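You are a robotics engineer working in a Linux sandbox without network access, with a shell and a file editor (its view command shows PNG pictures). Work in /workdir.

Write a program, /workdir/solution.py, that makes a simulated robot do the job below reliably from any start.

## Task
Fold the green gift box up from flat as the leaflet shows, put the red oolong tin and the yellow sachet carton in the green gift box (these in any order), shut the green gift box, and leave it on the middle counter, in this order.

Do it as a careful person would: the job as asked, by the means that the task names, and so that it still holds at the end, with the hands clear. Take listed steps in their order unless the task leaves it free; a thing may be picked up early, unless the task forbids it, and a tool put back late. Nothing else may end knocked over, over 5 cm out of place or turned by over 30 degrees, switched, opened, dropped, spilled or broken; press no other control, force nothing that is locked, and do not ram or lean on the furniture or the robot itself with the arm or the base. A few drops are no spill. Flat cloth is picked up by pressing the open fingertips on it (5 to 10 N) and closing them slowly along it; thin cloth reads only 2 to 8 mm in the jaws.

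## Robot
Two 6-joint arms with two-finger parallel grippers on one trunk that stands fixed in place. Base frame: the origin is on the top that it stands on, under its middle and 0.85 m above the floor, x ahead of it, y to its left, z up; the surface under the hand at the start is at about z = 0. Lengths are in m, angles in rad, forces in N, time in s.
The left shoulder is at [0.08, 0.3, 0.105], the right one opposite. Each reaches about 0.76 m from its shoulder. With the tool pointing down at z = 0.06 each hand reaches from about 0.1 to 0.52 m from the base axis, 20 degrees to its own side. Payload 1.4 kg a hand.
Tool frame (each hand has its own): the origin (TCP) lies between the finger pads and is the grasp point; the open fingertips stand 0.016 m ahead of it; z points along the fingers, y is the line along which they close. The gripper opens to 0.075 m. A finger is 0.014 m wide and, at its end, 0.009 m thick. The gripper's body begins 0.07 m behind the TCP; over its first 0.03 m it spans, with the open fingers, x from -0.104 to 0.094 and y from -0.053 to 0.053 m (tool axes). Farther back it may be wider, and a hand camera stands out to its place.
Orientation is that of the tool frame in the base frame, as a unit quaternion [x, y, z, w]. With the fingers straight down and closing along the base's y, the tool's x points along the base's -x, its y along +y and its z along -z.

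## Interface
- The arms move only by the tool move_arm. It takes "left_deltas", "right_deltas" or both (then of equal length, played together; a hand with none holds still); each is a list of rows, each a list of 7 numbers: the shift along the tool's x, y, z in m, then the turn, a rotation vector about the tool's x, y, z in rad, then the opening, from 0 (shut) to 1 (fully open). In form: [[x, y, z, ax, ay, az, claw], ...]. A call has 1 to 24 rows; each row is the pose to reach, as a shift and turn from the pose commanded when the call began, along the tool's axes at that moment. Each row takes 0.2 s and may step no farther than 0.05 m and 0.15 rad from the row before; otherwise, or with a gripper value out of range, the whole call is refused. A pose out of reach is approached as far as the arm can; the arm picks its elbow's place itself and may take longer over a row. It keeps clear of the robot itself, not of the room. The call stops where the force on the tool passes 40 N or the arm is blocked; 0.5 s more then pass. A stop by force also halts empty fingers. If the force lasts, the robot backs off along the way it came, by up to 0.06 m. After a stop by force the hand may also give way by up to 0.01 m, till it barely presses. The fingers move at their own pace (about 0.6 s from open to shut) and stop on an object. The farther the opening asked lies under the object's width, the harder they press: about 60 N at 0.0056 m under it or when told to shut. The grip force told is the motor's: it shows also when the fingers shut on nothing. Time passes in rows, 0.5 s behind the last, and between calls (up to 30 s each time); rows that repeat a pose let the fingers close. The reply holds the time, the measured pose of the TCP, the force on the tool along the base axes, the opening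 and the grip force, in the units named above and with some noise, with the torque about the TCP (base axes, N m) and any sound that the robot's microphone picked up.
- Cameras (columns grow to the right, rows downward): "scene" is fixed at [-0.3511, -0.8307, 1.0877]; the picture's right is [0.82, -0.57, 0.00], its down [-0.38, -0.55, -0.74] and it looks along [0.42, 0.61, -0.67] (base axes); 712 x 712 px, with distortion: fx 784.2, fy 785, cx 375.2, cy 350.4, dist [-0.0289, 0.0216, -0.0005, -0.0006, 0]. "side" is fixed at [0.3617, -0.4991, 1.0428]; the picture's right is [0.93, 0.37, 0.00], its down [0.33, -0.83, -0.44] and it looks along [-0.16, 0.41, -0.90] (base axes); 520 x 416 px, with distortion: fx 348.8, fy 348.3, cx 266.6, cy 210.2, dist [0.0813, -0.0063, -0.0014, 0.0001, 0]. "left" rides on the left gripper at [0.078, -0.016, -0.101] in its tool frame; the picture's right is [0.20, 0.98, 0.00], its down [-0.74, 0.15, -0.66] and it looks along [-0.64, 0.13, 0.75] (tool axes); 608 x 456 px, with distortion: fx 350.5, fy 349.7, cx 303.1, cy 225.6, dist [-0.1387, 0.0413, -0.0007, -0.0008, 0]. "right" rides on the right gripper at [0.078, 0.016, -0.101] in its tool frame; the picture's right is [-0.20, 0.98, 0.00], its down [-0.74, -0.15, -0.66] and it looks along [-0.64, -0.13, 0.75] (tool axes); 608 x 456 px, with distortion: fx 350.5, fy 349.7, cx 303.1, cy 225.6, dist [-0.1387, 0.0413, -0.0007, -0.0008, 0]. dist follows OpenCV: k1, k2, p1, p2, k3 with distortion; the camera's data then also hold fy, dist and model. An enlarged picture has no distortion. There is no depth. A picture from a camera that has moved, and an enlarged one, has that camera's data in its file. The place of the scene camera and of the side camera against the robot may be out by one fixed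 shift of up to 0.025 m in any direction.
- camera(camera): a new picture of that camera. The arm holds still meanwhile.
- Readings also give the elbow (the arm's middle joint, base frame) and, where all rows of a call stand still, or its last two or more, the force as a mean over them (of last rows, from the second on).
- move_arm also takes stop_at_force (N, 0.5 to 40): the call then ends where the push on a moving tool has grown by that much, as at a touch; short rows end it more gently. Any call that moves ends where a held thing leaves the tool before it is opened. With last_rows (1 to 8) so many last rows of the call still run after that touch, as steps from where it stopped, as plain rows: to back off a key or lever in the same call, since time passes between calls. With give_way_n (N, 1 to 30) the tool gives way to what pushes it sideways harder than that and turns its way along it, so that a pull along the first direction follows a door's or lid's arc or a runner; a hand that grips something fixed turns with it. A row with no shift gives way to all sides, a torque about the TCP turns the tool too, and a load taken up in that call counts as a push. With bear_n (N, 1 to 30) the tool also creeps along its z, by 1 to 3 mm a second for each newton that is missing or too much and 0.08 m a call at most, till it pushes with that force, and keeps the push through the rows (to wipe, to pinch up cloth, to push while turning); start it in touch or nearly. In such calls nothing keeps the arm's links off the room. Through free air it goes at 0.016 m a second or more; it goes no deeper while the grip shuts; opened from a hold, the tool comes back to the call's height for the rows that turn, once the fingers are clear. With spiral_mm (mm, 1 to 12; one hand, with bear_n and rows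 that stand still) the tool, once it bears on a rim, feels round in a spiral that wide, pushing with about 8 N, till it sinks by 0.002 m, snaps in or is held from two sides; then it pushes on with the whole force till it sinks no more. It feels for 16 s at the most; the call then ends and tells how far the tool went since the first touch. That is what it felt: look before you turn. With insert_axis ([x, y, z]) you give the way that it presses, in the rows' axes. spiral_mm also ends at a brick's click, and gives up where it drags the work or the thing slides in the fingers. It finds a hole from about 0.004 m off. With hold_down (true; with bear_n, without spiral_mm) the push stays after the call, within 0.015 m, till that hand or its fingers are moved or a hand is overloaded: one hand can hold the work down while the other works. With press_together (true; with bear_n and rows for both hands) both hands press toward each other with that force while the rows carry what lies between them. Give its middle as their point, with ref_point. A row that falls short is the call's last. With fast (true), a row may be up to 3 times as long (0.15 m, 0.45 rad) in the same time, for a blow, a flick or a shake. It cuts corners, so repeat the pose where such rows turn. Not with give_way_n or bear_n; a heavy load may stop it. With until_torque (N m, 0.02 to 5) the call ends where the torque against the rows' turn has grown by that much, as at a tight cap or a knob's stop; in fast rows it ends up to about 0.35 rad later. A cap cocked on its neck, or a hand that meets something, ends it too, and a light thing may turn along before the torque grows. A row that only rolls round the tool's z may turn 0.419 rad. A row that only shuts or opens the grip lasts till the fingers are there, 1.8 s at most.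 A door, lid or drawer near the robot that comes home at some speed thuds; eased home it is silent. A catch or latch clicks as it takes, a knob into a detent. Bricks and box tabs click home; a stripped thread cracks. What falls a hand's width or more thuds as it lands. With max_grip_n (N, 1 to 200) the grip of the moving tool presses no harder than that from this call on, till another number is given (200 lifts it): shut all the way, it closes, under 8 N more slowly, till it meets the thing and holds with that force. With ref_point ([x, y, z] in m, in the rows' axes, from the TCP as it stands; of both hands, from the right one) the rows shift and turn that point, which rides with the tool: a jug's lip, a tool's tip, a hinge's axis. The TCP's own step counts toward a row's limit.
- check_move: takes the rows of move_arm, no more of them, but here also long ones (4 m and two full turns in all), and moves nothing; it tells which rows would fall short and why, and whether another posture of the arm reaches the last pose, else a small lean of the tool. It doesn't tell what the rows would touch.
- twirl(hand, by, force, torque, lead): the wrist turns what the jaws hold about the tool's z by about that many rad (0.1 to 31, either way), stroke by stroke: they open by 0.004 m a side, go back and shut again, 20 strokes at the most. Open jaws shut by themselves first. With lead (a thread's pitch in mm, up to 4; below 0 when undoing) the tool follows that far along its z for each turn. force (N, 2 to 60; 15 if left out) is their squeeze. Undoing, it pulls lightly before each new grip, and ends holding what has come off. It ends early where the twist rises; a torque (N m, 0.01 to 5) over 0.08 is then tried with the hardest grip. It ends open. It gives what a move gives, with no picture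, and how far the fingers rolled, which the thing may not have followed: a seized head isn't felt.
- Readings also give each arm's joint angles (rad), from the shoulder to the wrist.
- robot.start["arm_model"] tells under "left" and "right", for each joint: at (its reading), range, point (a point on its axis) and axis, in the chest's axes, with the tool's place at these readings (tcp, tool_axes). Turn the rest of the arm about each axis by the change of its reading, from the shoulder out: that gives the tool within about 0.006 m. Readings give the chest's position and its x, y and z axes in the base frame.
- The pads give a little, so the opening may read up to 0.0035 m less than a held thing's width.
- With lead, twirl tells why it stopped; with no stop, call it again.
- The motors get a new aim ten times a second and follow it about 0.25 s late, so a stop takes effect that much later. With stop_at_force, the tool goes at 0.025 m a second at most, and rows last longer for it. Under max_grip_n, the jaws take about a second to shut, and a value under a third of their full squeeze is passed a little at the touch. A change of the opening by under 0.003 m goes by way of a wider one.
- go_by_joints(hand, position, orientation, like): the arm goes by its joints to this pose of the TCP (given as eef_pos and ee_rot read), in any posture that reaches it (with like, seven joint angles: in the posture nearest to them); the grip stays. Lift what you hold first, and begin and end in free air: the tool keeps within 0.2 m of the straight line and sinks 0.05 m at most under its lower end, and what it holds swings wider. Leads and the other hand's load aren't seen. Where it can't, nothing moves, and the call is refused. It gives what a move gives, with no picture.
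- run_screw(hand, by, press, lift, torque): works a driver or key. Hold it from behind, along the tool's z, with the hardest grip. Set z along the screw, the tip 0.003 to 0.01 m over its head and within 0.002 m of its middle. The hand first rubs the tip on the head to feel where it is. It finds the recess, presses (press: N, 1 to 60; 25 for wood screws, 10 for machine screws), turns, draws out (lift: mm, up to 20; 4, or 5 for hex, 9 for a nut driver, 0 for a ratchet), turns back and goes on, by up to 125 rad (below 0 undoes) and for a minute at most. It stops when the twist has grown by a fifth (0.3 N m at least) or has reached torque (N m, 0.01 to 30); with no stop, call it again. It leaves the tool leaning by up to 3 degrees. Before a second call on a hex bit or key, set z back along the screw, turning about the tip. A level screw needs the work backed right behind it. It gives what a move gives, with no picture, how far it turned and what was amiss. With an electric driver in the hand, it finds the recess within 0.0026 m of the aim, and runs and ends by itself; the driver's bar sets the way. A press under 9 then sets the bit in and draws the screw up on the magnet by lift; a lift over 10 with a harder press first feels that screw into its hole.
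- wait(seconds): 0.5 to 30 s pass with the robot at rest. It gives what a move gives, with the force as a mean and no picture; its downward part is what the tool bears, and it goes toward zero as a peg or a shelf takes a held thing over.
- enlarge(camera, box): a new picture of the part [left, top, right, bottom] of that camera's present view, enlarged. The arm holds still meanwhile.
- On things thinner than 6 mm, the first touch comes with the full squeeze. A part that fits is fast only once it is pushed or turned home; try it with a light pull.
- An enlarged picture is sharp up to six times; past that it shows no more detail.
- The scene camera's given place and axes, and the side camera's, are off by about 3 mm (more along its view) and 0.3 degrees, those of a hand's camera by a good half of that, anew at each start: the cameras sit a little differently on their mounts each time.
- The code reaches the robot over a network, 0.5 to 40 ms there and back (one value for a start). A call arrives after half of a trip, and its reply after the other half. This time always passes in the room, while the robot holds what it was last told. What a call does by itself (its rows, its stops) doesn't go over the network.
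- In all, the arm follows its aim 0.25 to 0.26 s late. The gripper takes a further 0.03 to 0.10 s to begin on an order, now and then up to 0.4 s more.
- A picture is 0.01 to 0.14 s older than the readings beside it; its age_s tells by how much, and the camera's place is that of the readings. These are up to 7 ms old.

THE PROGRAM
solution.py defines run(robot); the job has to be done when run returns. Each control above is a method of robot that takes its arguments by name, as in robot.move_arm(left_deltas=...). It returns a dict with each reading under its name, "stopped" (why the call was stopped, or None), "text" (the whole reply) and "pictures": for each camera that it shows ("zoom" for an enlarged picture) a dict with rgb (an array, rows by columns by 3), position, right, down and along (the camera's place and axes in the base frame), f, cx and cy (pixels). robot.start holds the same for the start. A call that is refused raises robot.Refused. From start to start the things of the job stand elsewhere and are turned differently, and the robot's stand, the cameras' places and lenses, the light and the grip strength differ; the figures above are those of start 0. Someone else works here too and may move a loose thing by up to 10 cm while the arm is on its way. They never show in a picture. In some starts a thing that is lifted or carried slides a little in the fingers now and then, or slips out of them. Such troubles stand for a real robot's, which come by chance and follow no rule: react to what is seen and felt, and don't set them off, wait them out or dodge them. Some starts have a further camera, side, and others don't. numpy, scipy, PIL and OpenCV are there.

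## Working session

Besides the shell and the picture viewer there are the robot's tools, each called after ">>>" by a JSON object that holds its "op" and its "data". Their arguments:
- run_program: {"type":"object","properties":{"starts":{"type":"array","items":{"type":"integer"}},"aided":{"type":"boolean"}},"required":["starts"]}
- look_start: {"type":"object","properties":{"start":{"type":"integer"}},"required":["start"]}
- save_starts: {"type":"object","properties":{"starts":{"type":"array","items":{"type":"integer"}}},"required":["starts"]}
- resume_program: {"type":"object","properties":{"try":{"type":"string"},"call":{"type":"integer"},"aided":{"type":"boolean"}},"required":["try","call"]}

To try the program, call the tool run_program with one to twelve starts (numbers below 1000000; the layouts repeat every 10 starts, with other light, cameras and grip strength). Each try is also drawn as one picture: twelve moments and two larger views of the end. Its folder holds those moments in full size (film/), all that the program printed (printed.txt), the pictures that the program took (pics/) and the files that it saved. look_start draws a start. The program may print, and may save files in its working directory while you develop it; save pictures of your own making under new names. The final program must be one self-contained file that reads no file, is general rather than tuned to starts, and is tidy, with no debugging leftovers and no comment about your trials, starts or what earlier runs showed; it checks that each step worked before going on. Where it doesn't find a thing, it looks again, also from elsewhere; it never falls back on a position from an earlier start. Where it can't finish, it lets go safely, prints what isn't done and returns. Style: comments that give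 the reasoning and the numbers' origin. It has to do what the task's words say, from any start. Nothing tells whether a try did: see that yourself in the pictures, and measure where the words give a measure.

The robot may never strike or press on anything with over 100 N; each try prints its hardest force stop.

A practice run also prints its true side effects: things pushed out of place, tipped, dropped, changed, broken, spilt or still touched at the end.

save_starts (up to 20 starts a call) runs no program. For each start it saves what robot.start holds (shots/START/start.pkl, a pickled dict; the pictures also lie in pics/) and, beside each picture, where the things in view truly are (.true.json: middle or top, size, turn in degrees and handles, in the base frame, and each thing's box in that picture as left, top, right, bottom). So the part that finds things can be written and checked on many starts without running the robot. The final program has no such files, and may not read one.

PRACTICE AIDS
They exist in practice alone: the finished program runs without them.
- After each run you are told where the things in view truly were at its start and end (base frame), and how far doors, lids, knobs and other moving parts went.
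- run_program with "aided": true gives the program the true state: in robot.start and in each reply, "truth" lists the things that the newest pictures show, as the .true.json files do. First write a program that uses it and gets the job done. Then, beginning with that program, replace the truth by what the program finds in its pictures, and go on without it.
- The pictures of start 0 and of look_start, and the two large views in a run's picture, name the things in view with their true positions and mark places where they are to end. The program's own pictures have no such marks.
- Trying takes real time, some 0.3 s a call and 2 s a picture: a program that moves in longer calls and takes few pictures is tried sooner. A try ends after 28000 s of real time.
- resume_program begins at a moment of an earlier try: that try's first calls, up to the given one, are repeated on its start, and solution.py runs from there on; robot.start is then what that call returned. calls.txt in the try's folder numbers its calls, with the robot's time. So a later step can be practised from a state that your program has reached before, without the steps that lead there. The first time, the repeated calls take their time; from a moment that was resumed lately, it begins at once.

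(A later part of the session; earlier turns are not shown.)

```bash
cd /workdir; sed -n 345,395p src/c_vision.py; cat dev/see.py | head -20; sed -n '/^def _record/,/setattr/p' dev/wrap.py | head -16
```

```text
        slopes = -rigid(view.pose[:3, 3]) @ motion
        slopes[:, :6] = rigid(self.state[:3])
        moment = rigid(NIL)[:, 3:]
        for i, name in enumerate(CREASES):
            point, axis = apply(poses[name], HINGE[name][0]), poses[name][:3, :3] @ HINGE[name][1]
            slopes[:, 6 + i] = HANGS_ON[panels, i] * (moment @ axis + np.radians(across @ np.cross(point, axis)))
        return -shift * seen[:, 2] / view.focal[0], slopes, found

    def update(self, views, ranges, anew=False):
        """Fits the box to new views. The creases named are searched through their ranges; if the edges then
        agree badly, so is the box's place (anew: widely), and then any crease whose panel is not where expected."""
        self.expect(angles=self.locked)
        for view in views:
            self.prepare(view)
        expected, start, covariance = self.angles, self.state.copy(), self.covariance

        def attempt(ranges, steps=(), begin=start):
            loose = [name for name in CREASES if name in ranges and name not in self.locked]
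            self.state, self.covariance = np.r_[begin[:22], start[22:]], covariance.copy()
            for view in views:
                view.pose = self.camera(view, self.state)
            self.place(views, steps)
            for name in loose:
                chain = {'back': 'lid', 'lid': 'tuck', 'outerL': 'topL', 'outerR': 'topR'}.get(name)
                if chain in loose:
                    self.scan(views, {name: ranges[name], chain: ranges[chain]}, expected)
                self.scan(views, {name: ranges[name]}, expected)
            self.forget([10, 10, .4, .5, .5, 4], [1 if name in self.locked else 10 if name in loose else 3 for name in CREASES])
            fit = self.fit(views, self.state.copy())
            for i, name in enumerate(CREASES):    # a crease keeps the angle expected unless the edges show another
                if fit.shown[i] < max(fit.missed[i], ENOUGH):
                    self.state[6 + i], self.covariance[6 + i, 6 + i] = expected[name], 100
            return fit

        best = attempt(ranges)
        if best.agreement < GOOD_FIT:
            other = attempt(ranges, [[45, 45, 15]] * anew + [[14, 14, 6], [5, 5, 2]])
            best = other if other.agreement > best.agreement + .04 else best
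        for _ in range(3):
            astray = {name: (max(min(expected[name] - 45, -10), -25), max(expected[name] + 45, 95))
                      for name, shown, missed in zip(CREASES, best.shown, best.missed)
                      if name not in self.locked and missed > max(2 * shown, ENOUGH)}
            other = attempt({**ranges, **astray}, begin=best.state) if astray.items() - ranges.items() else best
            if other.lead < best.lead + 2 * ENOUGH:
                break
            best, ranges = other, {**ranges, **astray}
        self.agreement, self.state, self.covariance = best.agreement, best.state, best.covariance
        if self.agreement < GOOD_FIT:    # a poor fit must not spoil the calibration
            self.state[22:], self.covariance[22:, 22:] = start[22:], covariance[22:, 22:]
            self.covariance[:22, 22:], self.covariance[22:, :22] = 0, 0

# see.py run call [run call ...] : rerun a look with the present code and paint it
exec(open('/workdir/dev/off.py').read())
ims=[]
for run,n in zip(sys.argv[1::2],sys.argv[2::2]):
    L=looks(run,int(n))[0]; W=world_of(L['before']); vs=[unraw(r) for r in L['views']]; W.update(vs,*L['a'],anew=L['k'].get('anew',False))
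    print(run,n,L['a'],'fit %.2f'%W.agreement,wrong(W,L),'was',wrong(world_of(L['after']),L)); ims+=[paint(W,v) for v in vs[-3:]]
sheet(ims,3,520)
def _record(name):
    inner = getattr(World, name)
    def wrapped(self, views, *a, **k):
        before = _pickle.dumps(self.__dict__); c0 = _time.process_time()
        out = inner(self, views, *a, **k); cpu = _time.process_time() - c0
        vs = views if isinstance(views, list) else [views]; tb, ta = SPY.state()
        with open('lk_%d_%s.pkl' % (SPY.n, name[-4:]), 'ab') as f: _pickle.dump(dict(n=SPY.n, name=name, before=before, after=self.__dict__, views=[v.raw for v in vs], a=a, k=k, truth=dict(SPY.truth), fresh=dict(SPY.fresh), out=out), f)
        if name in ('update', 'find_blank', 'calibrate'):
            e = self.angles; txt = '%s[%s] fit %.2f n%d box %s' % (name[:6].upper(), ''.join(v.source[:2] for v in vs), self.agreement, 0, self.state[[0, 1, 5]])
            if tb is not None: txt += ' err %s' % (self.state[[0, 1, 5]] - tb[:3]) + (' TILT%d' % tb[3] if tb[3] else '')
            txt += ' ' + ' '.join('%s %.0f%s' % (short(n), e[n], '' if abs(e[n] - ta.get(n, e[n])) < 3 else '(%.0f%s)' % (ta[n], '!' * int(abs(e[n] - ta[n]) > 8))) for n in CREASES if abs(e[n]) > 3 or abs(ta.get(n, 0)) > 3)
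            SPY.log(txt, 'cpu%.1f' % cpu)
            if CHEAT and name == 'update' and tb is not None:
                self.expect(flat(*tb[:3]), ta); self.covariance[:22], self.covariance[:, :22] = 0, 0; self.covariance[:22, :22] = np.eye(22); self.agreement = 1
        elif name == 'find_item':
            t = SPY.truth.get({'tin': 'red oolong tin', 'carton': 'yellow sachet carton'}[a[0]])
```

```bash
cd /workdir; ls; ls bak | tail -10; diff -rq src bak/src_095; cmp solution.py bak/final_092.py; wc -l src/*.py
```

```text
__pycache__
bak
dev
pics
runs
shots
solution.py
src
start0
src_085
src_086
src_087
src_088
src_092
src_095
t.py
t2.py
undef.py
viz.py
   297 src/a_geometry.py
   139 src/b_arm.py
   493 src/c_vision.py
   348 src/d_motion.py
   282 src/e_bench.py
   777 src/f_job.py
  2336 total
```

```bash
cd /workdir; sed -n 1,420p src/f_job.py
```

```text
# ---------------------------------------------------------------------------------- the steps
# Folded card springs back: a crease held at some angle for five seconds comes to rest at about
# 0.66 x (angle - 12). So each is folded well past the angle that it is to keep. Of several creases
# in a row, the first to break takes all the folding; so the holder is set right beside the one meant.

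SETTLE = 5


def rest_angle(folded):
    return .66 * (folded - 12)


class Job(Bench):
    """The steps of the leaflet, and the choice of the next one."""

    def __init__(self, robot):
        super().__init__(robot)
        self.tries = collections.Counter()
        self.unheard = set()    # the sides that stand, but whose tabs have not clicked

    # Making room.

    def tuck_is_free(self):
        """Whether a finger fits between the blank's far end and the leaflet, where both hands reach."""
        ends = apply(self.box(), [[TUCK_END, 45, 0], [TUCK_END, -45, 0]])
        lenient = 6 * (self.tries['pull_back',] > 1)
        return (265 < ends[:, 0].max() < self.before_leaflet(28, 400) and abs(ends[:, 1].mean() - 100) < 35 + 2 * lenient
                and abs(wrap(self.world.state[5])) < 20 + lenient)

    def plan_pull(self, notch, away):
        """For a fingertip in this notch of the blank: the cost of the straight stroke that best frees the tuck,
        the stroke, and where the blank then lies."""
        strokes, ends = grid(range(-102, 103, 6), range(-240, 241, 8), [0]), np.array([[TUCK_END, 45, 0], [TUCK_END, -45, 0]])
        limit = max(apply(self.box(), ends)[:, 0].max(), self.before_leaflet(20, 420)) + 2
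        # Sliding friction acts at u = 55 with a radius of gyration of 135 mm (from the blank's outline).
        lever, places, lack = np.cross(Z, notch - 55 * X), np.tile(self.world.state[[0, 1, 5]], (len(strokes), 1)), 0
        for _ in range(12):
            frames = flats(places)
            step = swing(np.swapaxes(frames, 1, 2), strokes / 12)
            turning = step @ lever / (135 ** 2 + lever @ lever)
            push = step - np.outer(turning, lever)
            places = places + np.c_[swing(frames, push - np.outer(turning, 55 * Y))[:, :2], np.degrees(turning)]
            tips = carry(flats(places)[:, None], ends)
            # A notch takes no push out of it, and the leaflet must not be touched.
            lack += np.maximum(push * away, 0).sum(1) + np.maximum(tips[..., 0].max(1) - limit, 0)
        far, yaw = tips[..., 0].max(1), abs(wrap(places[:, 2]))
        miss = (2 * np.maximum(far - self.before_leaflet(42, 380), 0) + np.maximum(290 - far, 0)
                + np.maximum(abs(tips[..., 1].mean(1) - 98) - 12, 0) + 3 * np.maximum(yaw - 14, 0) + .8 * yaw)
        costs = 20 * lack + miss + .1 * length(strokes) + 99 * (length(strokes) < 20)
        return costs.min(), strokes[np.argmin(costs)], places[np.argmin(costs)]

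    def hook(self, point, stroke):
        """The hand and orientation with most room for a stroke on the counter, and that room. The hand leans the
        way that it goes: a tip pushed ahead of the hand would jam on the counter."""
        options = [(-99, 'left', None)]
        for hand in HANDS:
            parked = self.parking(OTHER[hand])
            for off, tilt, camera in grid((0, -40, 40), (12, 22), range(0, 360, 30)):
                R = aimed(bearing(-stroke) + off, tilt, camera)
                poses = [standing(point + shift, R) for shift in (NIL, stroke)]
                # The finger's slanting edge would ride up on the card.
                if R[:, 0] @ unit(stroke) > -.45 and min(self.posture(hand, T)[1] for T in poses) > .05:
                    options.append((min(self.ease(hand, T, 0, parked) for T in poses), hand, R))
        return max(options, key=lambda option: option[0])

    def pull_back(self):
        """A fingertip on the counter, hooked into a notch of the blank's outline, slides and turns it."""
        self.release()
        # Where the tip sits and the way out: beside the tuck, where there is most room, and by the side flaps.
        notches = [(np.array([u, v * side, 0]), np.array([np.sign(u), side, 0]), handicap)
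                   for side in LETTER for u, v, handicap in ((213, 81.5, 0), (61, 136.5, 25), (-61, 136.5, 25))]
        for notch, away, _ in sorted(notches, key=lambda option: self.plan_pull(*option[:2])[0] + option[2]):
            beside = notch + 6 * away
            room, hand, R = self.hook(apply(self.box(), beside), self.plan_pull(notch, away)[1])
            if room > 0:
                break
        else:
            raise Trouble('no hand can get at the blank')
        self.park(OTHER[hand])
        self.approach(hand, standing(beside, self.box()[:3, :3].T @ R), 18 * Z, 0)
        B, (_, stroke, place) = self.box(), self.plan_pull(notch, away)
        level = up(self.feel({hand: standing(apply(B, beside), R)})[hand])
        first, last = (level @ standing(apply(B, notch) + shift, R) for shift in (NIL, stroke))
        self.move(hand, way(level @ standing(apply(B, beside), R), force=-2 * Z),
                  way(first, force=unit(stroke) - 2 * Z), last, rest=2)
        off = pose(flat(*place)[:3, :3] @ (6 * away)) @ last
        self.move(hand, way(up(2) @ off, force=NIL), up(40) @ off, step=10)
        self.world.expect(flat(*place))
        self.look([hand])

    # Raising a flat panel. No finger fits under it, so the back of the shut jaws presses on its
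    # end and takes it up by friction. From the counter that holds to 45 degrees, which leaves the
    # panel ajar; a second pass then sets the fingers lower than the edge and can go all the way.

    def lift_edge(self, hand, crease, along, orientation, angle, holder, force, later=None):
        point, axis, out = HINGE[crease]
        panel, reach = {'tuck': ('tuck', TUCK_END - LID_END), 'front': ('front', HEIGHT)}.get(
            crease, ('inner' + crease[-1], INNER_END - OUTER_END))
        start, level = (self.world.angles[crease] if angle > 60 else 0), 0

        def edge(bent):
            return apply(fold({crease: bent})[panel], point + along * axis + reach * out - CARD / 2 * Z)

        below = np.clip(edge(start)[2] - 2, 0, 13)

        def touch(bent, off=0, above=0):
            R = orientation(bent)
            lower = below * (Z if bent < 90 else fold({crease: bent})[panel][:3, :3] @ out)
            return at(edge(bent) - lower + off * out + (level + above) * Z, R, [0, -8 * np.sign(R[:, 1] @ out), 16])

        def push(bent):
            along_panel = np.interp(bent, [8, 22, 45, 90, 150], [force, later or force, later or force, 3, 1.5])
            return -out * along_panel + Z * np.interp(bent, [90, 150], [0, -3])

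        holder(self.box() @ touch(start, 8, 30))
        self.approach(hand, touch(start, 8), (18 + below) * Z, 0)
        if not start:
            level = self.feel({hand: self.box() @ touch(start, 6, .4)})[hand] + .4
        self.follow(hand, way(touch(start, 6), force=NIL), touch(start), way(force=push(0)), step=3)
        self.follow(hand, touch(start, 0, 2), step=1)
        rising = np.linspace(start + 2, angle, 12)[1:]
        self.follow(hand, *[way(touch(bent), force=push(bent)) for bent in rising], step=4 if angle < 60 else 6)
        self.wait(SETTLE if angle > 100 else 3)
        rest = .9 * rest_angle(angle)
        self.follow(hand, way(touch(angle - 10), force=push(angle) / 3),
                    *[way(touch(bent, 2), force=NIL) for bent in np.linspace(angle - 15, rest, 5)],
                    touch(rest, 10), touch(rest, 10, 30))
        return max(start - 5, -3), rest_angle(angle) - 2, rest_angle(angle) + 14

    def held_by(self, hand, point, force, *orientations):
        """A holder for lift_edge. The other hand goes near its work first, while it still has a way there."""
        def holder(waiting):
            if not self.holds(hand, point):
                self.release()
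                self.travel(OTHER[hand], waiting, 0)
                self.pin(hand, point, force, *orientations)
        return holder

    def lift_tuck(self):
        """The tuck becomes the handle for all that hangs on the back wall."""
        ajar = self.world.angles['tuck'] > 12
        holder = self.held_by('right', (160, -35), 25,
                              *[aimed(azimuth, 35, camera) for camera, azimuth in grid((290, 260), (20, 45))])
        outcome = self.lift_edge('left', 'tuck', 0, lambda bent: aimed(180, -3, 90), 90 if ajar else 46, holder, 5.5 if ajar else 7)
        self.inspect('left', {'tuck': outcome})

    def pinch_tuck(self):
        """Gives the grip's pose in the tuck's frame. A tuck that leans out is set upright by the shutting jaws."""
        self.release()
        self.park('right')
        angles = self.world.angles
        upright = max(angles['tuck'], 90 - angles['back'] - angles['lid'])
        grip = inv(fold({'tuck': 90})['tuck']) @ at(HINGE['tuck'][0] + [0, 3, 14], aimed(0, 0, 90))
        T = fold({**angles, 'tuck': upright})['tuck'] @ grip
        wide = pose([28 * np.sin(np.radians(upright - angles['tuck'])) + 2, 0, 0]) @ T
        self.approach('left', wide, 45 * Z, 68)
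        self.follow('left', wide, step=12)
        self.shut_on_card('left', T, 'tuck', step=3)
        self.world.expect(angles={'tuck': upright})
        return T

    def front_place(self):
        """Turned like this, the blank's front lies clear of the post, the raised lid clear of the leaflet, and the
        back wall's right ear clear of that arm's foot."""
        x = self.before_leaflet(172, 213)
        return flat(x, 40, np.interp(x, [180, 205], [-23, -28]))

    def slide(self, hand, T, to):
        self.follow(hand, T, box=to, step=12, twist=2.3, rest=1)
        self.world.expect(to)

    def raise_lid(self):
        """Bends the back crease by the tuck, which makes the blank short enough to be slid out from under the post."""
        T = self.pinch_tuck()
        start = self.world.angles['back']
        self.slide('left', T, flat(self.before_leaflet(270, 125), 90, 0))
        self.look()
        self.holder = None    # the left hand keeps its pinch while the right one pins a side flap
        self.pin('right', (25, -170), 25, aimed(90, 20, 180))
        back, tuck = HINGE['back'][0], HINGE['tuck'][0]
        grip = about(back, start * Y) @ inv(self.box()) @ self.arms['left'].meant

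        def raised(angle, pull):
            # The tuck is let out and the hand leant over, or the wrist would run out of travel;
            # a pull of 2 mm keeps lid and back wall in line.
            return (about(back, -angle * Y) @ pose([pull * min(1, angle / 20), 0, 0])
                    @ about(tuck, np.interp(angle, [0, 30, 100], [0, 20, 65]) * Y)
                    @ about(tuck + 15 * Z, -np.interp(angle, [30, 70], [0, 15]) * X) @ grip)

        self.follow('left', *[raised(angle, 2) for angle in np.linspace(start, 85, 13)[1:]], step=10)
        self.wait(SETTLE)
        self.follow('left', *[raised(angle, 0) for angle in np.linspace(85, 48, 5)[1:]], step=10)
        self.world.expect(angles={'back': 45, 'tuck': 58})
        self.release()
        self.holder = 'left', 'tuck'
        self.park('right')
        self.slide('left', raised(48, 0), self.front_place())
        self.release()
        self.inspect('left', {'back': (-3, 38, 60), 'tuck': (20, 48, 80), 'lid': (-12, 0, 45)})

    def slide_by_tuck(self):
        self.slide('left', self.pinch_tuck(), self.front_place())
        self.release()
        self.inspect('left', {'tuck': (20, 50, 80)})

    # Leaflet, picture 2: front and back walls.

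    def lift_front(self):
        def orientation(bent):    # leaning aside keeps the wrist off the raised lid
            return turn(X, -np.interp(bent, [45, 90, 120], [0, 25, 30])) @ aimed(0, np.interp(bent, [45, 90, 144], [-3, 0, 15]), 90)

        ajar = self.world.angles['front'] > 12
        outcome = self.lift_edge('left', 'front', 38, orientation, 144 if ajar else 46,
                                 self.held_by('right', (7, -37), 25, aimed(135, 32, 255)), 6 if ajar else 8)
        if ajar:
            self.release()
        self.inspect('left', {'front': outcome, 'front earL': (-20, -5, 10)} if ajar else {'front': outcome})

    def fold_back(self):
        """Pinched by its ear, the back wall can be folded against the counter. Past 137 degrees the ears
        bear on the floor, and a fingertip of the other hand presses it on to about 149."""
        self.release()
        self.park('left')
        start, x = self.world.angles['back'], self.before_leaflet(131, 255)
        midway, to = flat(x, 58, 0), flat(x, 58, np.interp(x, [225, 255], [16, 2]))    # or the right arm folds up on itself
        # The fingers lie in the ear's plane: steeper, they would touch the wing; flatter, the camera meets the arm's foot.
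        grip = at([HALF_DEPTH + 40, -100, CARD / 2], np.c_[heading(222), Z, heading(132)])
        self.pinch('right', fold({'back': start})['back'] @ grip, 'back ear', 48, 30)
        places = [mix(self.box(), midway, share) for share in (.25, .5, .75, 1)]
        places += [mix(midway, to, share) for share in (.1, .4, .7, 1)]
        self.move('right', *[way(place @ fold({'back': angle})['back'] @ grip, force=-3 * Z)
                             for place, angle in zip(places, np.linspace(start, 137, 9)[1:])], step=10, rest=1)
        self.world.expect(to, {'back': 133, 'lid': 0})
        self.look(ranges={'back': (100, 145), 'lid': (-25, 15)})
        angles = self.world.angles

        def press(angle):
            return against({**angles, 'back': angle}, 'back', (HALF_DEPTH + 50, 45), aimed(270, 15, 200))

        self.approach('left', press(angles['back'] - 4), [8, 0, 20], 0)
        # The finger must bear on the wall before the ear is let go: on a wall that has sprung up it would slip.
        self.follow('left', press(angles['back'] - 4), way(press(angles['back'] + 3), force=-5 * Z), step=4, rest=1)
        self.release()
        self.follow('left', *[way(press(angle), force=-6 * Z) for angle in (145, 151, 156)], step=3)
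        self.wait(SETTLE + 1)
        self.follow('left', way(press(140), force=NIL), press(125), pose([5, 5, 0]) @ press(110),
                    pose([15, 30, 0]) @ press(100), pose([20, 90, 15]) @ press(100), step=10)
        self.world.expect(angles={'back earL': -12, 'back earR': -12, 'lid': 0, 'back': 85})
        self.park('right')
        self.inspect('left', {'back': (40, 85, 110), 'front': (50, 82, 100), 'lid': (-20, 0, 25), 'tuck': (20, 48, 70)})

    # Pictures 3 to 5, one side after the other: the hand of that side works and the other one holds.

    def side_place(self, side):
        return flat(self.before_leaflet(135, 242), -35 * side, 0)

    def break_top(self, side):
        """The crease over the outer wall must be broken first. Else the inner wall alone folds, and lands on the ears."""
        hand, other, k = HAND_AT[side], HAND_AT[-side], LETTER[side]
        point = (-10, 101 * side)
        if not self.holds(other, point) and np.any(np.greater(gap(self.box(), self.side_place(side)), (18, 8))):
            self.hold_front(other, self.side_place(side), 2)
        # The first push is firmer each time that the finger has slipped. It is eased before the crease breaks:
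        # from about 8 N on, it would buckle the flap at the inner crease instead.
        force = min(5 + self.tries['break_top', side], 9)
        outcome = self.lift_edge(hand, 'top' + k, -20 * side, lambda bent: aimed(270, -3, 180, side), 50,
                                 self.held_by(other, point, 22, aimed(45, 36, 195, side)), force, 4)
        self.inspect(hand, {'top' + k: outcome, 'inner' + k: (-5, 1, 30), 'outer' + k: (-3, 0, 30)})

    def fold_ear(self, side, wall):
        """Pushes low on the ear: higher up, the push would tip its wall over instead."""
        hand, ear = HAND_AT[side], f'{wall} ear{LETTER[side]}'
        self.hold_front(HAND_AT[-side], self.side_place(side))
        # fold, and the hand's azimuth, tilt and camera that keep it clear of the lid and the other hand
        table = {'back': [(0, 308, 45, 220), (45, 308, 45, 218), (90, 305, 45, 218), (120, 300, 46, 222), (150, 300, 46, 225)],
                 'front': [(0, 325, 35, 205), (45, 320, 35, 220), (90, 310, 35, 225), (120, 300, 35, 232), (150, 290, 35, 235)]}
        start, point = self.world.angles[ear], ((HALF_DEPTH + 11) * (1 if wall == 'back' else -1), side * (EAR_FOOT + 40))

        def push(angle, force=0):
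            angles = {'back': 87, 'front': 88, ear: angle}
            return way(against(angles, ear, point, aimed(*blend(angle, table[wall]), side)), force=force * inward(angles, ear))

        behind = pose(3 * Z - 6 * push(start, 1.5)[2]) @ push(start)[0]
        self.approach(hand, behind, [0, 10 * side, 18], 0)
        self.follow(hand, behind, step=6)
        self.follow(hand, *[push(angle, 1.5) for angle in np.linspace(start, 136, 13)], step=10)
        self.wait(SETTLE)
        self.follow(hand, *[push(angle) for angle in np.linspace(136, 78, 6)], pose([0, 40 * side, 30]) @ push(78)[0], step=12)
        self.inspect(hand, {ear: (-20, 84, 120)})

    @staticmethod
    def astride_side(side, point, tilt, forward, opening):
        """Jaws that open across a side wall, with the edge of the outer pad at a point."""
        return at(point, turn(X, -side * tilt) @ aimed(0, forward, 180), [0, side * opening / 2, 16])

    def raise_side(self, side):
        """Sets the inner wall upright with one finger, pinches it, and bends the outer wall's foot by it."""
        hand, k = HAND_AT[side], LETTER[side]
        self.hold_front(HAND_AT[-side], self.side_place(side))
        angles = self.world.angles

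        def end(top):
            poses = fold({'outer' + k: angles['outer' + k] * (90 - top) / 70, 'top' + k: top})
            return apply(poses['inner' + k], [-22, side * INNER_END, 0])

        start = angles['top' + k] + angles['inner' + k]
        below = np.clip(end(start)[2] - 2.5, 0, 13)

        def touch(top, off=0, force=0):
            point = end(top) + [0, side * off, -below]
            opening = np.clip(abs(point[1]) - 132, 18, OPEN)    # the inner finger stays over the outer wall
            return way(self.astride_side(side, point, 3, np.interp(top, [35, 88], [0, 20]), opening), opening, -side * force * Y)

        def held(outer):
            level = turn(X, -side * 8 * outer / 90)
            crease = apply(fold({'outer' + k: outer})['outer' + k], [-8, side * OUTER_END, CARD / 2])
            return at(crease + 38 * level[:, 2], level @ aimed(0, 20, 180))

        T, opening, _ = touch(start, 7)
        self.approach(hand, T, 22 * Z, opening)
        self.follow(hand, T, step=6)
        self.follow(hand, touch(start), touch(start, force=4), step=3)
        self.follow(hand, *[touch(top, force=np.interp(top, [25, 60, 88], [4, 2.5, 1]))
                            for top in np.linspace(start, 88, 9)[1:]], step=5)
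        self.follow(hand, way(held(0), 15, NIL), way(opening=0), step=6, rest=3)
        if self.width(hand) > .7:
            self.follow(hand, *[way(held(outer), force=1.5 * inward({'outer' + k: outer}, 'outer' + k))
                                for outer in np.linspace(0, 90, 9)[1:]], step=7, rest=2)
            self.wait(SETTLE)
            self.follow(hand, *[way(held(outer), force=NIL) for outer in (80, 68, 55)])
        T = inv(self.box()) @ self.arms[hand].meant
        self.follow(hand, way(opening=8), way(up(8) @ T, 45), way(pose([0, 5 * side, 45]) @ T, 52))
        self.inspect(hand, {'outer' + k: (-3, 47, 75), 'top' + k: (-3, 24, 80), 'inner' + k: (-5, 1, 60)})

    def set_back_upright(self, side):
        """A wall that leans out lifts its ear's corner into the way of the wall that is rolled over it."""
        hand, wing, angles = HAND_AT[side], 'wing' + LETTER[side], self.world.angles
        self.hold_front(HAND_AT[-side], self.side_place(side))

        def push(back):
            return against({**angles, 'back': back}, wing, (165, 98 * side), aimed(284, 46, 115, side))

        behind = pose([8, 0, 0]) @ push(angles['back'])
        self.approach(hand, behind, [6, 25 * side, 15], 0)
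        self.follow(hand, behind, push(angles['back']), push(95), step=5, rest=3)
        self.follow(hand, push(78), pose([8, 50 * side, 30]) @ push(78))
        self.inspect(hand, {'back': (60, 88, 100)})

    def make_room(self, side):
        """At the second side wall the hands would be too close, and the finished side holds the walls anyway."""
        if self.world.locked:
            self.release()
            self.park(HAND_AT[-side])

    def roll_side(self, side):
        """One finger sweeps the inner wall up and over the ears; then the jaws, astride the wall, squeeze it home."""
        hand, k = HAND_AT[side], LETTER[side]
        self.hold_front(HAND_AT[-side], self.side_place(side))
        chain = ['outer' + k, 'top' + k, 'inner' + k]
        start = [self.world.angles[name] for name in chain]

        def sweep(angles, tilt, forward, u, opening, force):
            angles, R = dict(zip(chain, angles)), turn(X, -side * tilt) @ aimed(0, forward, 180)
            T = against(angles, chain[2], (u, side * (TOP_END + 26)), R, opening, [0, -side * (opening / 2 + 4), 16])
            return way(T, opening, force * inward(angles, chain[2]))

        def astride(tilt, opening, depth, outer=90):
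            point = apply(fold({chain[0]: outer})[chain[0]], [-1, side * (OUTER_END - depth), 0])
            return way(self.astride_side(side, point, tilt, 33, opening), opening, NIL)

        if sum(start) < 250:
            self.clicked = False
        if sum(start) < 150:
            first = sweep(start, 36, 20, -5, 44, 1.5)
            self.approach(hand, pose([0, 7 * side, 0]) @ first[0], [0, 12 * side, 8], 44)
            self.follow(hand, pose([0, 7 * side, 0]) @ first[0], first,
                        *[sweep(np.maximum(angles, start), *rest) for angles, *rest in (
                            ((70, 45, 5), 36, 30, 0, 44, 1.5), ((90, 55, 8), 36, 35, 3, 44, 1.5),
                            ((90, 75, 10), 34, 36, 3, 42, 2.5), ((90, 92, 12), 30, 36, 2, 40, 3))], step=7)
        else:    # rolled over already: the outer finger sets the wall upright before the other one comes down
            behind = pose([0, 6 * side, 0]) @ astride(45, 58, 13, start[0])[0]
            self.approach(hand, behind, [0, 12 * side, 14], 58)
            self.follow(hand, behind, *[astride(45, 58, 13, outer) for outer in np.linspace(start[0], 90, 3)],
                        astride(30, 46, 20), step=6)
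        self.make_room(side)
        self.follow(hand, astride(20, 36, 22), astride(8, 32, 32), step=6)
        # The tab must scrape over the floor. Only jaws that reach well down the wall overcome that friction.
        for depth in (44, 49, 49):
            self.follow(hand, astride(0, 28, depth), step=6, rest=1)
            self.follow(hand, way(astride(0, 12, depth)[0], 0), step=6, rest=5)
            if self.width(hand) < 11.5:    # a finished wall is 9.7 mm thick
                break
        # That has pushed the wall's top up. Pressing down while the grip is eased drops the tab into its slot.
        T = self.arms[hand].meant = self.tool(hand)
        self.move(hand, way(T, 0, -18 * Z), rest=1)
        self.move(hand, way(up(-1) @ T, 7), way(up(-3) @ T, 8), way(up(-5) @ T, 9), step=1, rest=2)
        T = astride(0, 9.7, 46)[0]
        self.follow(hand, way(T, 24, NIL), step=35, rest=2)
        self.follow(hand, way(up(10) @ T, 56), up(70) @ T, step=14)
        self.inspect(hand, {chain[0]: (25, 89, 96), chain[2]: (0, 96, 105), chain[1]: (15, 83, 95)})
        outer, top, inner = (self.world.angles[name] for name in chain)
        if outer > 82 and outer + top + inner > 250:
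            self.world.locked.update({chain[0]: 90, chain[1]: 83, chain[2]: 96, 'front ear' + k: 89, 'back ear' + k: 89})
            self.world.expect(angles=self.world.locked)
            if not self.clicked:
                self.unheard.add(side)

    def press_ridge(self, side):
        """A wall that was rolled and has sprung out again is folded too little at its top crease and too much at
        the inner one. An edge of the fingertips takes it upright by the ridge between them, and presses that down."""
        hand, k = HAND_AT[side], LETTER[side]
        self.hold_front(HAND_AT[-side], self.side_place(side))
        start = self.world.angles['outer' + k]

        def on_ridge(outer, top, inwards, down):
            ridge = apply(fold({'outer' + k: outer, 'top' + k: top})['top' + k], [-4, side * TOP_END, -.6])
            R = turn(X, -side * np.interp(outer + top, [85, 125, 180], [48, 18, 0])) @ aimed(0, 30, 180)
            return way(at(ridge, R, [7, 0, 16]), force=[0, -side * inwards, -down])

        behind = pose([0, 5 * side, 3]) @ on_ridge(start, 35, 0, 0)[0]
```

```bash
cd /workdir; sed -n 420,780p src/f_job.py
```

```text
        behind = pose([0, 5 * side, 3]) @ on_ridge(start, 35, 0, 0)[0]
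        self.approach(hand, behind, [0, 12 * side, 10], 0)
        self.follow(hand, behind, *[on_ridge(outer, 35, 2.5, 5) for outer in np.linspace(start, 90, 7)], step=5, rest=1)
        self.make_room(side)
        self.follow(hand, on_ridge(90, 55, 2.5, 18), on_ridge(90, 92, 2, 24), step=3)
        self.wait(SETTLE)
        self.follow(hand, on_ridge(90, 70, 2, 5), *[on_ridge(outer, 55, 1, 2) for outer in (80, 68, 56)],
                    way(behind, force=NIL), pose([0, 25 * side, 30]) @ behind, step=6)
        self.inspect(hand, {'outer' + k: (25, 53, 96), 'top' + k: (15, 52, 95), 'inner' + k: (40, 68, 105)})

    def press_wall(self, side, T, down, inwards):
        """Presses on a finished side wall with one inward push after the other. Without that push the box would
        tip over, as the wall stands on the floor's very edge."""
        self.approach(HAND_AT[side], T, [0, 5 * side, 14], 0)
        self.follow(HAND_AT[side], T, *[way(force=[0, -side * push, -down]) for push in inwards], step=4, rest=1)

    def seat_tab(self, side):
        """A tab that has not clicked sticks in the mouth of its slot: a corner of the fingertips presses on the
        middle of the wall's top, and rocks it."""
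        T = standing([-6, 72.5 * side, HEIGHT + CARD], turn(X, -28 * side) @ aimed(0, 30, 180))
        self.hold_front(HAND_AT[-side], self.side_place(side))
        if not self.clicked:
            self.press_wall(side, T, 22, (3, 6, 2, 6, 3))
            self.withdraw(HAND_AT[side], 0, 22)
        if self.clicked:
            self.unheard.remove(side)
        self.look([HAND_AT[side]])

    # The items.

    def in_the_way(self, name):
        """Whether it lies where the blank is slid about: within 285 mm of the middle between the arms."""
        T = self.world.items.get(name)
        return T is None or np.min(abs(apply(T, grid((-.5, .5), (-.5, .5), [0]) * ITEMS[name])[:, 1])) < 285

    def pick(self, name):
        """Grips an item across its width. Gives the hand, its tilt, and how far off the middle it grips (towards its camera)."""
        self.release()
        T = self.locate(name)
        hand = 'left' if T[1, 3] > 0 else 'right'
        self.park(OTHER[hand])

        def grips(T):
            return [(at([*T[:2, 3], 7] + off * heading(camera), aimed(camera + 180, tilt, camera)), tilt, off)
                    for tilt, camera, off in grid((12, 0, 24), bearing(T[:3, 0]) + np.array([0, 180]), (0, -18, 18))]

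        def ease(option):
            return self.ease(hand, option[0], OPEN) - abs(option[1] - 12) / 4 - abs(option[2]) / 3

        for _ in range(4):
            G = max(grips(T), key=ease)[0]    # from 25 mm towards the camera, the whole item is in the picture
            self.travel(hand, max((up(55) @ G @ pose(shift * X) for shift in (25, 0)),
                                  key=lambda above: min(self.ease(hand, above, OPEN), 10)), OPEN)
            before, T = T, self.locate(name, hand)
            G, tilt, off = max(grips(T), key=lambda option: ease(option) - gap(option[0], self.tool(hand))[1])
            if norm((T - before)[:2, 3]) < 15 and gap(G, self.tool(hand))[1] < 20:
                break
        else:
            raise Trouble(f'the {name} does not keep still')
        self.move(hand, up(35) @ G, step=10, rest=1)
        self.move(hand, G, stop_at_force=22)
        self.move(hand, way(G, 0), rest=9, max_grip_n=20)    # at this gentle grip the jaws shut by 16 mm a second
        self.check_grip(hand, name)
        self.note_item(name, None)
        self.arms[hand].load = name
        self.move(hand, up(45) @ G, step=10)
        self.check_grip(hand, name)
        return hand, tilt, off

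    def in_jaws(self, hand, name):
        return abs(self.width(hand) - ITEMS[name][1]) < 6

    def check_grip(self, hand, name):
        if not self.in_jaws(hand, name):
            raise Trouble(f'the {name} is not in the jaws')

    def unhand(self, hand):
        self.arms[hand].load = None
        self.move(hand, way(opening=min(self.width(hand) + 8, OPEN)), rest=4, max_grip_n=200)

    def put_down(self, hand, tilt=12):
        """Lays what the hand holds on the counter, outside the arm's foot and clear of the blank."""
        name, side = self.arms[hand].load, SIGN[hand]
        G = max((at([x, y * side, 7.5], aimed(yaw, tilt, 180 + yaw, side))
                 for y, x, yaw in grid((400, 440), (260, 300), (30, 0, 60))), key=lambda G: self.ease(hand, G, OPEN))
        self.travel(hand, up(35) @ G)
        self.move(hand, G, step=6, rest=1)
        self.unhand(hand)
        self.move(hand, way(up(60) @ G, OPEN), step=12)
        self.note_item(name, pose([*G[:2, 3], ITEMS[name][2] / 2], turn(Z, bearing(G[:3, 0]))))
        self.locate(name, hand)

    def set_aside(self, name):
        if name not in self.world.items:
            self.locate(name)
        if self.in_the_way(name):
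            hand, tilt, _ = self.pick(name)
            self.put_down(hand, tilt)
            self.park(hand)

    def count_in(self, name, hand):
        """Looks into the box, and counts the item as packed if it lies between the walls."""
        height = CARD + sum(ITEMS[other][2] for other in self.packed)
        spots = apply(self.box(), grid((-20, 0, 20), (-40, -20, 0, 20, 40), [height + 17]))
        self.face(hand, spots.mean(0), spots)
        views = self.look([hand])
        T = self.world.find_item(views + [self.view(source, spots, 90) for source in self.fixed], name, spots.mean(0), height)
        if T is not None and np.all(abs(apply(inv(self.box()), T[:3, 3])[:2]) < (HALF_DEPTH - 12, HALF_WIDTH - 25)):
            self.packed.append(name)
            self.note_item(name, None)
        self.park(hand)
        return name in self.packed

    def pack(self, name):
        """The open jaws would not fit in the box, so the item is let go 25 mm over its place, under the
        overhang of the tuck. It comes in from the front, with the hand leant back."""
        self.release()
        self.park(*HANDS)
        self.look()
        if self.tries['pack', name] > 1 and self.count_in(name, 'right'):    # it may have slipped out over the box
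            return
        hand, tilt, off = self.pick(name)
        side = SIGN[hand]
        G = at([7, (off - 4) * side, 35], turn(Y, -14) @ aimed(270, tilt, 90, side))
        over, outside = pose([-22, 0, 55]) @ G, pose([-82, 0, 65]) @ G
        self.approach(hand, outside, NIL, None)
        self.check_grip(hand, name)
        self.follow(hand, over, G, rest=1)
        self.unhand(hand)
        self.follow(hand, over, outside, step=12)
        self.count_in(name, hand)

    # Pictures 6 and 7: the wings, and the lid with its tuck.

    def fold_wing(self, side):
        """From the side, the front finger sweeps the wing round while the other one passes behind the lid;
        then the jaws squeeze it flat on the lid."""
        hand, wing = HAND_AT[side], 'wing' + LETTER[side]
        self.hold_front(HAND_AT[-side], flat(self.before_leaflet(135, 235), -20 * side, 0), 8)
        now, R = self.world.angles, aimed(270, 68, 90, side)

        def sweep(angle, back, lid, reach, force):
            angles, point = {**now, wing: angle, 'back': back, 'lid': lid}, (148, side * (WING_FOOT + reach))
            opening = np.clip(72 - apply(fold(angles)[wing], [*point, 0])[0], 0, 62) if angle > 30 else 0
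            T = against(angles, wing, point, R, opening, [0, -np.sign(R[0, 1]) * (opening / 2 + 4), 16])
            return way(T, opening, force * inward(angles, wing))

        def squeeze(ahead, opening):
            return way(at(apply(fold({'back': 87})['lid'], [150, 46 * side, CARD]) - ahead * X, R), opening, NIL)

        # The lid yields to the push until the wing's crease breaks, and to the other side afterwards.
        keys = [(12, 90, 6, 32, 3), (28, 90, 10, 34, 4.5), (50, 90, 8, 36, 3.5), (70, 90, 4, 34, 2.5),
                (90, 89, 0, 32, 2), (112, 87, -3, 31, 2), (132, 86, -5, 30, 3)]
        first = sweep(now[wing], now['back'], now['lid'], 30, 0)
        behind = pose(-6 * inward(now, wing)) @ first[0]
        self.approach(hand, behind, [5, 45 * side, 15], first[1])
        self.follow(hand, behind, step=6)
        self.follow(hand, first, *[sweep(*key) for key in keys if key[0] > now[wing] + 8], step=7)
        for opening in (22, 5):
            self.follow(hand, squeeze(opening / 2 - 3, opening), step=5, rest=3)
        self.wait(SETTLE)
        T = squeeze(28, OPEN)    # the front finger must clear the wing's end as that springs back
        self.follow(hand, T, step=35, rest=2)
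        self.follow(hand, T[0] @ up(-70))
        self.inspect(hand, {wing: (-10, 92, 130), 'lid': (-15, 0, 30), 'tuck': (20, 48, 80)})

    def shut_lid(self):
        """The jaws straddle the ridge between lid and tuck. Pressing down, the front finger folds the tuck under;
        then the hand swings the lid down with the tuck held in, and at last one finger presses it home."""
        to = flat(self.before_leaflet(125, 245), -28, -20)    # turned so that the right wrist has its travel
        if np.any(np.greater(gap(self.box(), to), (15, 6))) and self.world.angles['lid'] < 20:
            self.hold_front('left', to, 2)
        self.release()
        if self.world.angles['lid'] < 20:
            self.park('left')
            self.look()
        else:    # on a lid that is half down already, the push on the tuck would slide the box
            self.park('right')
            self.press_wall(1, at([0, HALF_WIDTH + 2, HEIGHT + CARD], aimed(270, 38, 180)), 12, [4])
            self.holder = 'left', (0, HALF_WIDTH)
        now = self.world.angles

        def astride(lid, tuck, reach, lean, clear, ahead, down):
            poses = fold({'back': 90, 'lid': lid, 'tuck': tuck})
            point, R = apply(poses['tuck'], [LID_END + reach, 0, 0]), turn(Y, lean - lid) @ aimed(270, 24, 90, -1)
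            across = R[:, 1] * np.sign(R[0, 1])
            opening = np.clip(apply(inv(poses['lid']), point)[2] / -(across @ poses['lid'][:3, 2]) + clear, 0, OPEN)
            return way(at(point + across * opening / 2, R), opening, [-ahead, 0, -down])

        # On the way down the rear finger keeps 14 mm behind the lid, or it would land on the ridge and tip the box.
        lid = min(now['lid'] + now['back'] - 90, 47)
        folding = [(lid, tuck, 42, 8 + (tuck - 45) / 19 + .38 * lid, 14, 0, 2) for tuck in (85, 105, 124) if tuck > now['tuck'] + 5]
        # The tuck's end clears the front wall, at a lid angle of 57, only if it is folded past 107. By then a push
        # would slide the box, so the jaws pinch the ridge instead, till the wings stop the tuck at about 118.
        swinging = [(5, 124, 44, 14, 0, 1, 3), (18, 124, 44, 18, -1, 2.5, 4), (33, 124, 44, 22, -2, 1.5, 4),
                    (46, 124, 44, 26, -3, .5, 3), (57, 122, 42, 30, -3, 0, 3)]
        entering = [(66, 113, 32, 32, -3, 0, 3), (75, 106, 24, 38, 0, 0, 3)]
        T, opening, _ = astride(now['lid'] + now['back'] - 90, now['tuck'], 42, 8 + .38 * lid, 14, 0, 0)
        self.approach('right', up(6) @ T, 15 * Z, opening)
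        self.follow('right', up(6) @ T, *[astride(*key) for key in folding + [key for key in swinging if key[0] > lid + 3]], step=6)
        self.follow('right', *[astride(*key) for key in entering], step=6)
        self.release()
        self.follow('right', self.on_lid(75, 2), step=4, rest=1)
        self.press_home()

    @staticmethod
    def on_lid(lid, force):
        """The front finger of the open jaws on the lid, 25 mm behind the tuck."""
        R = turn(Y, -28) @ aimed(270, 20, 90, -1)
        point = apply(fold({'back': 90, 'lid': lid})['lid'], [187, 0, 0])
        return way(at(point, R, [0, 35 * np.sign(R[0, 1]), 16]), 70, -force * Z)

    def press_home(self):
        """A lid whose tuck has stayed outside springs half open again, and shows green where the counter should
        be. The hand keeps clear of such a lid till it has seen that there is none."""
        self.follow('right', self.on_lid(82, 3), self.on_lid(90, 3), self.on_lid(90, 9), step=4, rest=1)
        self.wait(3)
        T, _, _ = self.on_lid(90, 0)
        self.follow('right', way(T, force=NIL), up(100) @ T, step=8)
        shut, sprung, used, areas = {'lid': 90, 'tuck': 89}, {'lid': 54, 'tuck': 52}, [], 0
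        self.world.expect(angles=sprung)
        points = apply(fold(self.world.angles, self.box())['tuck'], grid((230, 260), range(-60, 61, 20), [0]))
        for _ in range(4):
            areas += self.world.green_beyond([self.view('right')] + [self.view(source, points, 90) for source in self.fixed], shut)
            if areas.sum() > 1500:
                break
            used.append(self.face('right', points.mean(0), points, used=used))
        if areas[0] < areas[1] / 2:
            self.inspect('right', {'lid': (74, 90, 95), 'tuck': (87, 89, 91)})
        else:
            self.inspect('right', {'lid': (40, 54, 75), 'tuck': (-5, 52, 70)})

    def press_lid(self):
        """Once more, for a lid whose tuck is in but not all the way."""
        self.approach('right', self.on_lid(72, 0)[0], 10 * Z, 70)
        self.press_home()

    # The order of the work.

    def is_shut(self):
        return self.world.angles['back'] + self.world.angles['lid'] > 172

    def next_step(self):
        """The first thing that the box, as last seen, still needs: a method and its arguments, or None."""
        angles, locked = self.world.angles, self.world.locked
        if not locked:
            for name in ITEMS:
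                if self.in_the_way(name):
                    return self.set_aside, name
            if angles['back'] < 26:
                return (self.raise_lid if angles['tuck'] > 36 else self.lift_tuck if self.tuck_is_free() else self.pull_back),
            if angles['front'] < 66 and angles['back'] < 60:
                far = np.any(np.greater(gap(self.box(), self.front_place()), (25, 12)))
                return (self.slide_by_tuck if far else self.lift_front),
            untouched = max(angles[name] for name in CREASES if 'ear' in name or 'top' in name) < 12
            if angles['back'] < (84 if untouched and self.tries['fold_back',] < 2 else 68):
                return self.fold_back,
        for side in self.unheard:
            if self.tries['seat_tab', side] < 3:
                return self.seat_tab, side
        for side, k in LETTER.items():
            if 'outer' + k in locked:
                continue
            if angles['outer' + k] + angles['top' + k] + angles['inner' + k] < 11:
                return self.break_top, side
            for wall in ('back', 'front'):
                if angles[f'{wall} ear{k}'] < 68 and angles['outer' + k] < 30:
                    return self.fold_ear, side, wall
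            if angles['outer' + k] < 30:
                return self.raise_side, side
            rolled = self.tries['roll_side', side]
            if angles['back'] < 84 and not locked and self.tries['set_back_upright', side] < 2 + rolled:
                return self.set_back_upright, side
            sprung = angles['outer' + k] < 70 and angles['top' + k] + angles['inner' + k] > 70
            return (self.press_ridge if sprung and self.tries['press_ridge', side] < rolled else self.roll_side), side
        for name in ('carton', 'tin'):
            if name not in self.packed:
                return self.pack, name
        if not self.is_shut():
            for side, k in LETTER.items():
                # Only wings that lean inward stop the tuck from being folded so far that it loses its spring.
                if angles['wing' + k] < (95 if self.tries['fold_wing', side] < 3 else 76) and angles['lid'] < 20:
                    return self.fold_wing, side
            if angles['lid'] > 70 and angles['tuck'] > 80:
                return (self.press_lid,) if self.tries['press_lid',] < 2 else None
            if angles['tuck'] < 25 or angles['lid'] > 62:
                raise Trouble('the tuck cannot be got at')
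            return self.shut_lid,
        return None

    def let_go(self):
        """Ends every grip and push gently and takes the hands away, whatever else has gone wrong."""
        self.holder = None
        self.wait(1)    # jaws that have lost their item go on shutting
        for hand, arm in self.arms.items():
            if arm.load and not self.in_jaws(hand, arm.load):
                arm.load = None
            with contextlib.suppress(Trouble):
                if arm.load:
                    self.put_down(hand)
                arm.meant, arm.force = self.tool(hand), NIL    # a move that was cut short is not taken up again
                self.move(hand, way(), max_grip_n=200)
                self.withdraw(hand, min(self.width(hand) + 25, OPEN) if self.width(hand) > .7 else 0, 35)
        self.park_if_possible()

    def park_if_possible(self):
        for hand in HANDS:
            with contextlib.suppress(Trouble):
                self.park(hand)

    def recover(self):
        """After a mishap nothing is taken for granted: the box is measured again from both sides."""
        self.let_go()
        used = {hand: [] for hand in HANDS}
        for _ in range(4):
            middle, points = apply(self.box(), 45 * Z), rim(self.world.angles, self.world.box)
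            for hand in HANDS:
                with contextlib.suppress(Trouble):
                    used[hand].append(self.face(hand, middle, points, used=used[hand]))
            self.look(HANDS)
            if self.world.agreement > POOR_FIT:
                return self.park_if_possible()
        raise Trouble('the box is no longer to be recognised')

    def missing(self):
        checks = {'the box is not folded up': len(self.world.locked) == 10, 'a tab was not heard to lock': not self.unheard,
                  **{f'the {name} is not in the box': name in self.packed for name in ITEMS},
                  'the lid is not shut': self.is_shut()}
        return [lack for lack, fine in checks.items() if not fine]

    def work(self):
        """Does step after step, each a few times at most."""
        while step := self.next_step():
            method, *arguments = step
            label = method.__name__, *arguments
            self.tries[label] += 1
            if self.tries[label] > 10:
                raise Trouble(f'there is no way on from the step {method.__name__}')
            try:
                method(*arguments)
                if self.world.agreement < POOR_FIT:
                    raise Trouble('the box does not look as it should')
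            except Trouble as trouble:
                print(f'Starting afresh after {method.__name__}: {trouble}')
                self.recover()
        self.release()
        self.park(*HANDS)


def run(robot):
    job = Job(robot)
    try:
        job.get_bearings()
        job.work()
    except Trouble as trouble:
        print('Giving up:', trouble)
        job.let_go()
    print('Not done: ' + '; '.join(job.missing()) if job.missing() else 'The box is folded, packed and shut.')
```

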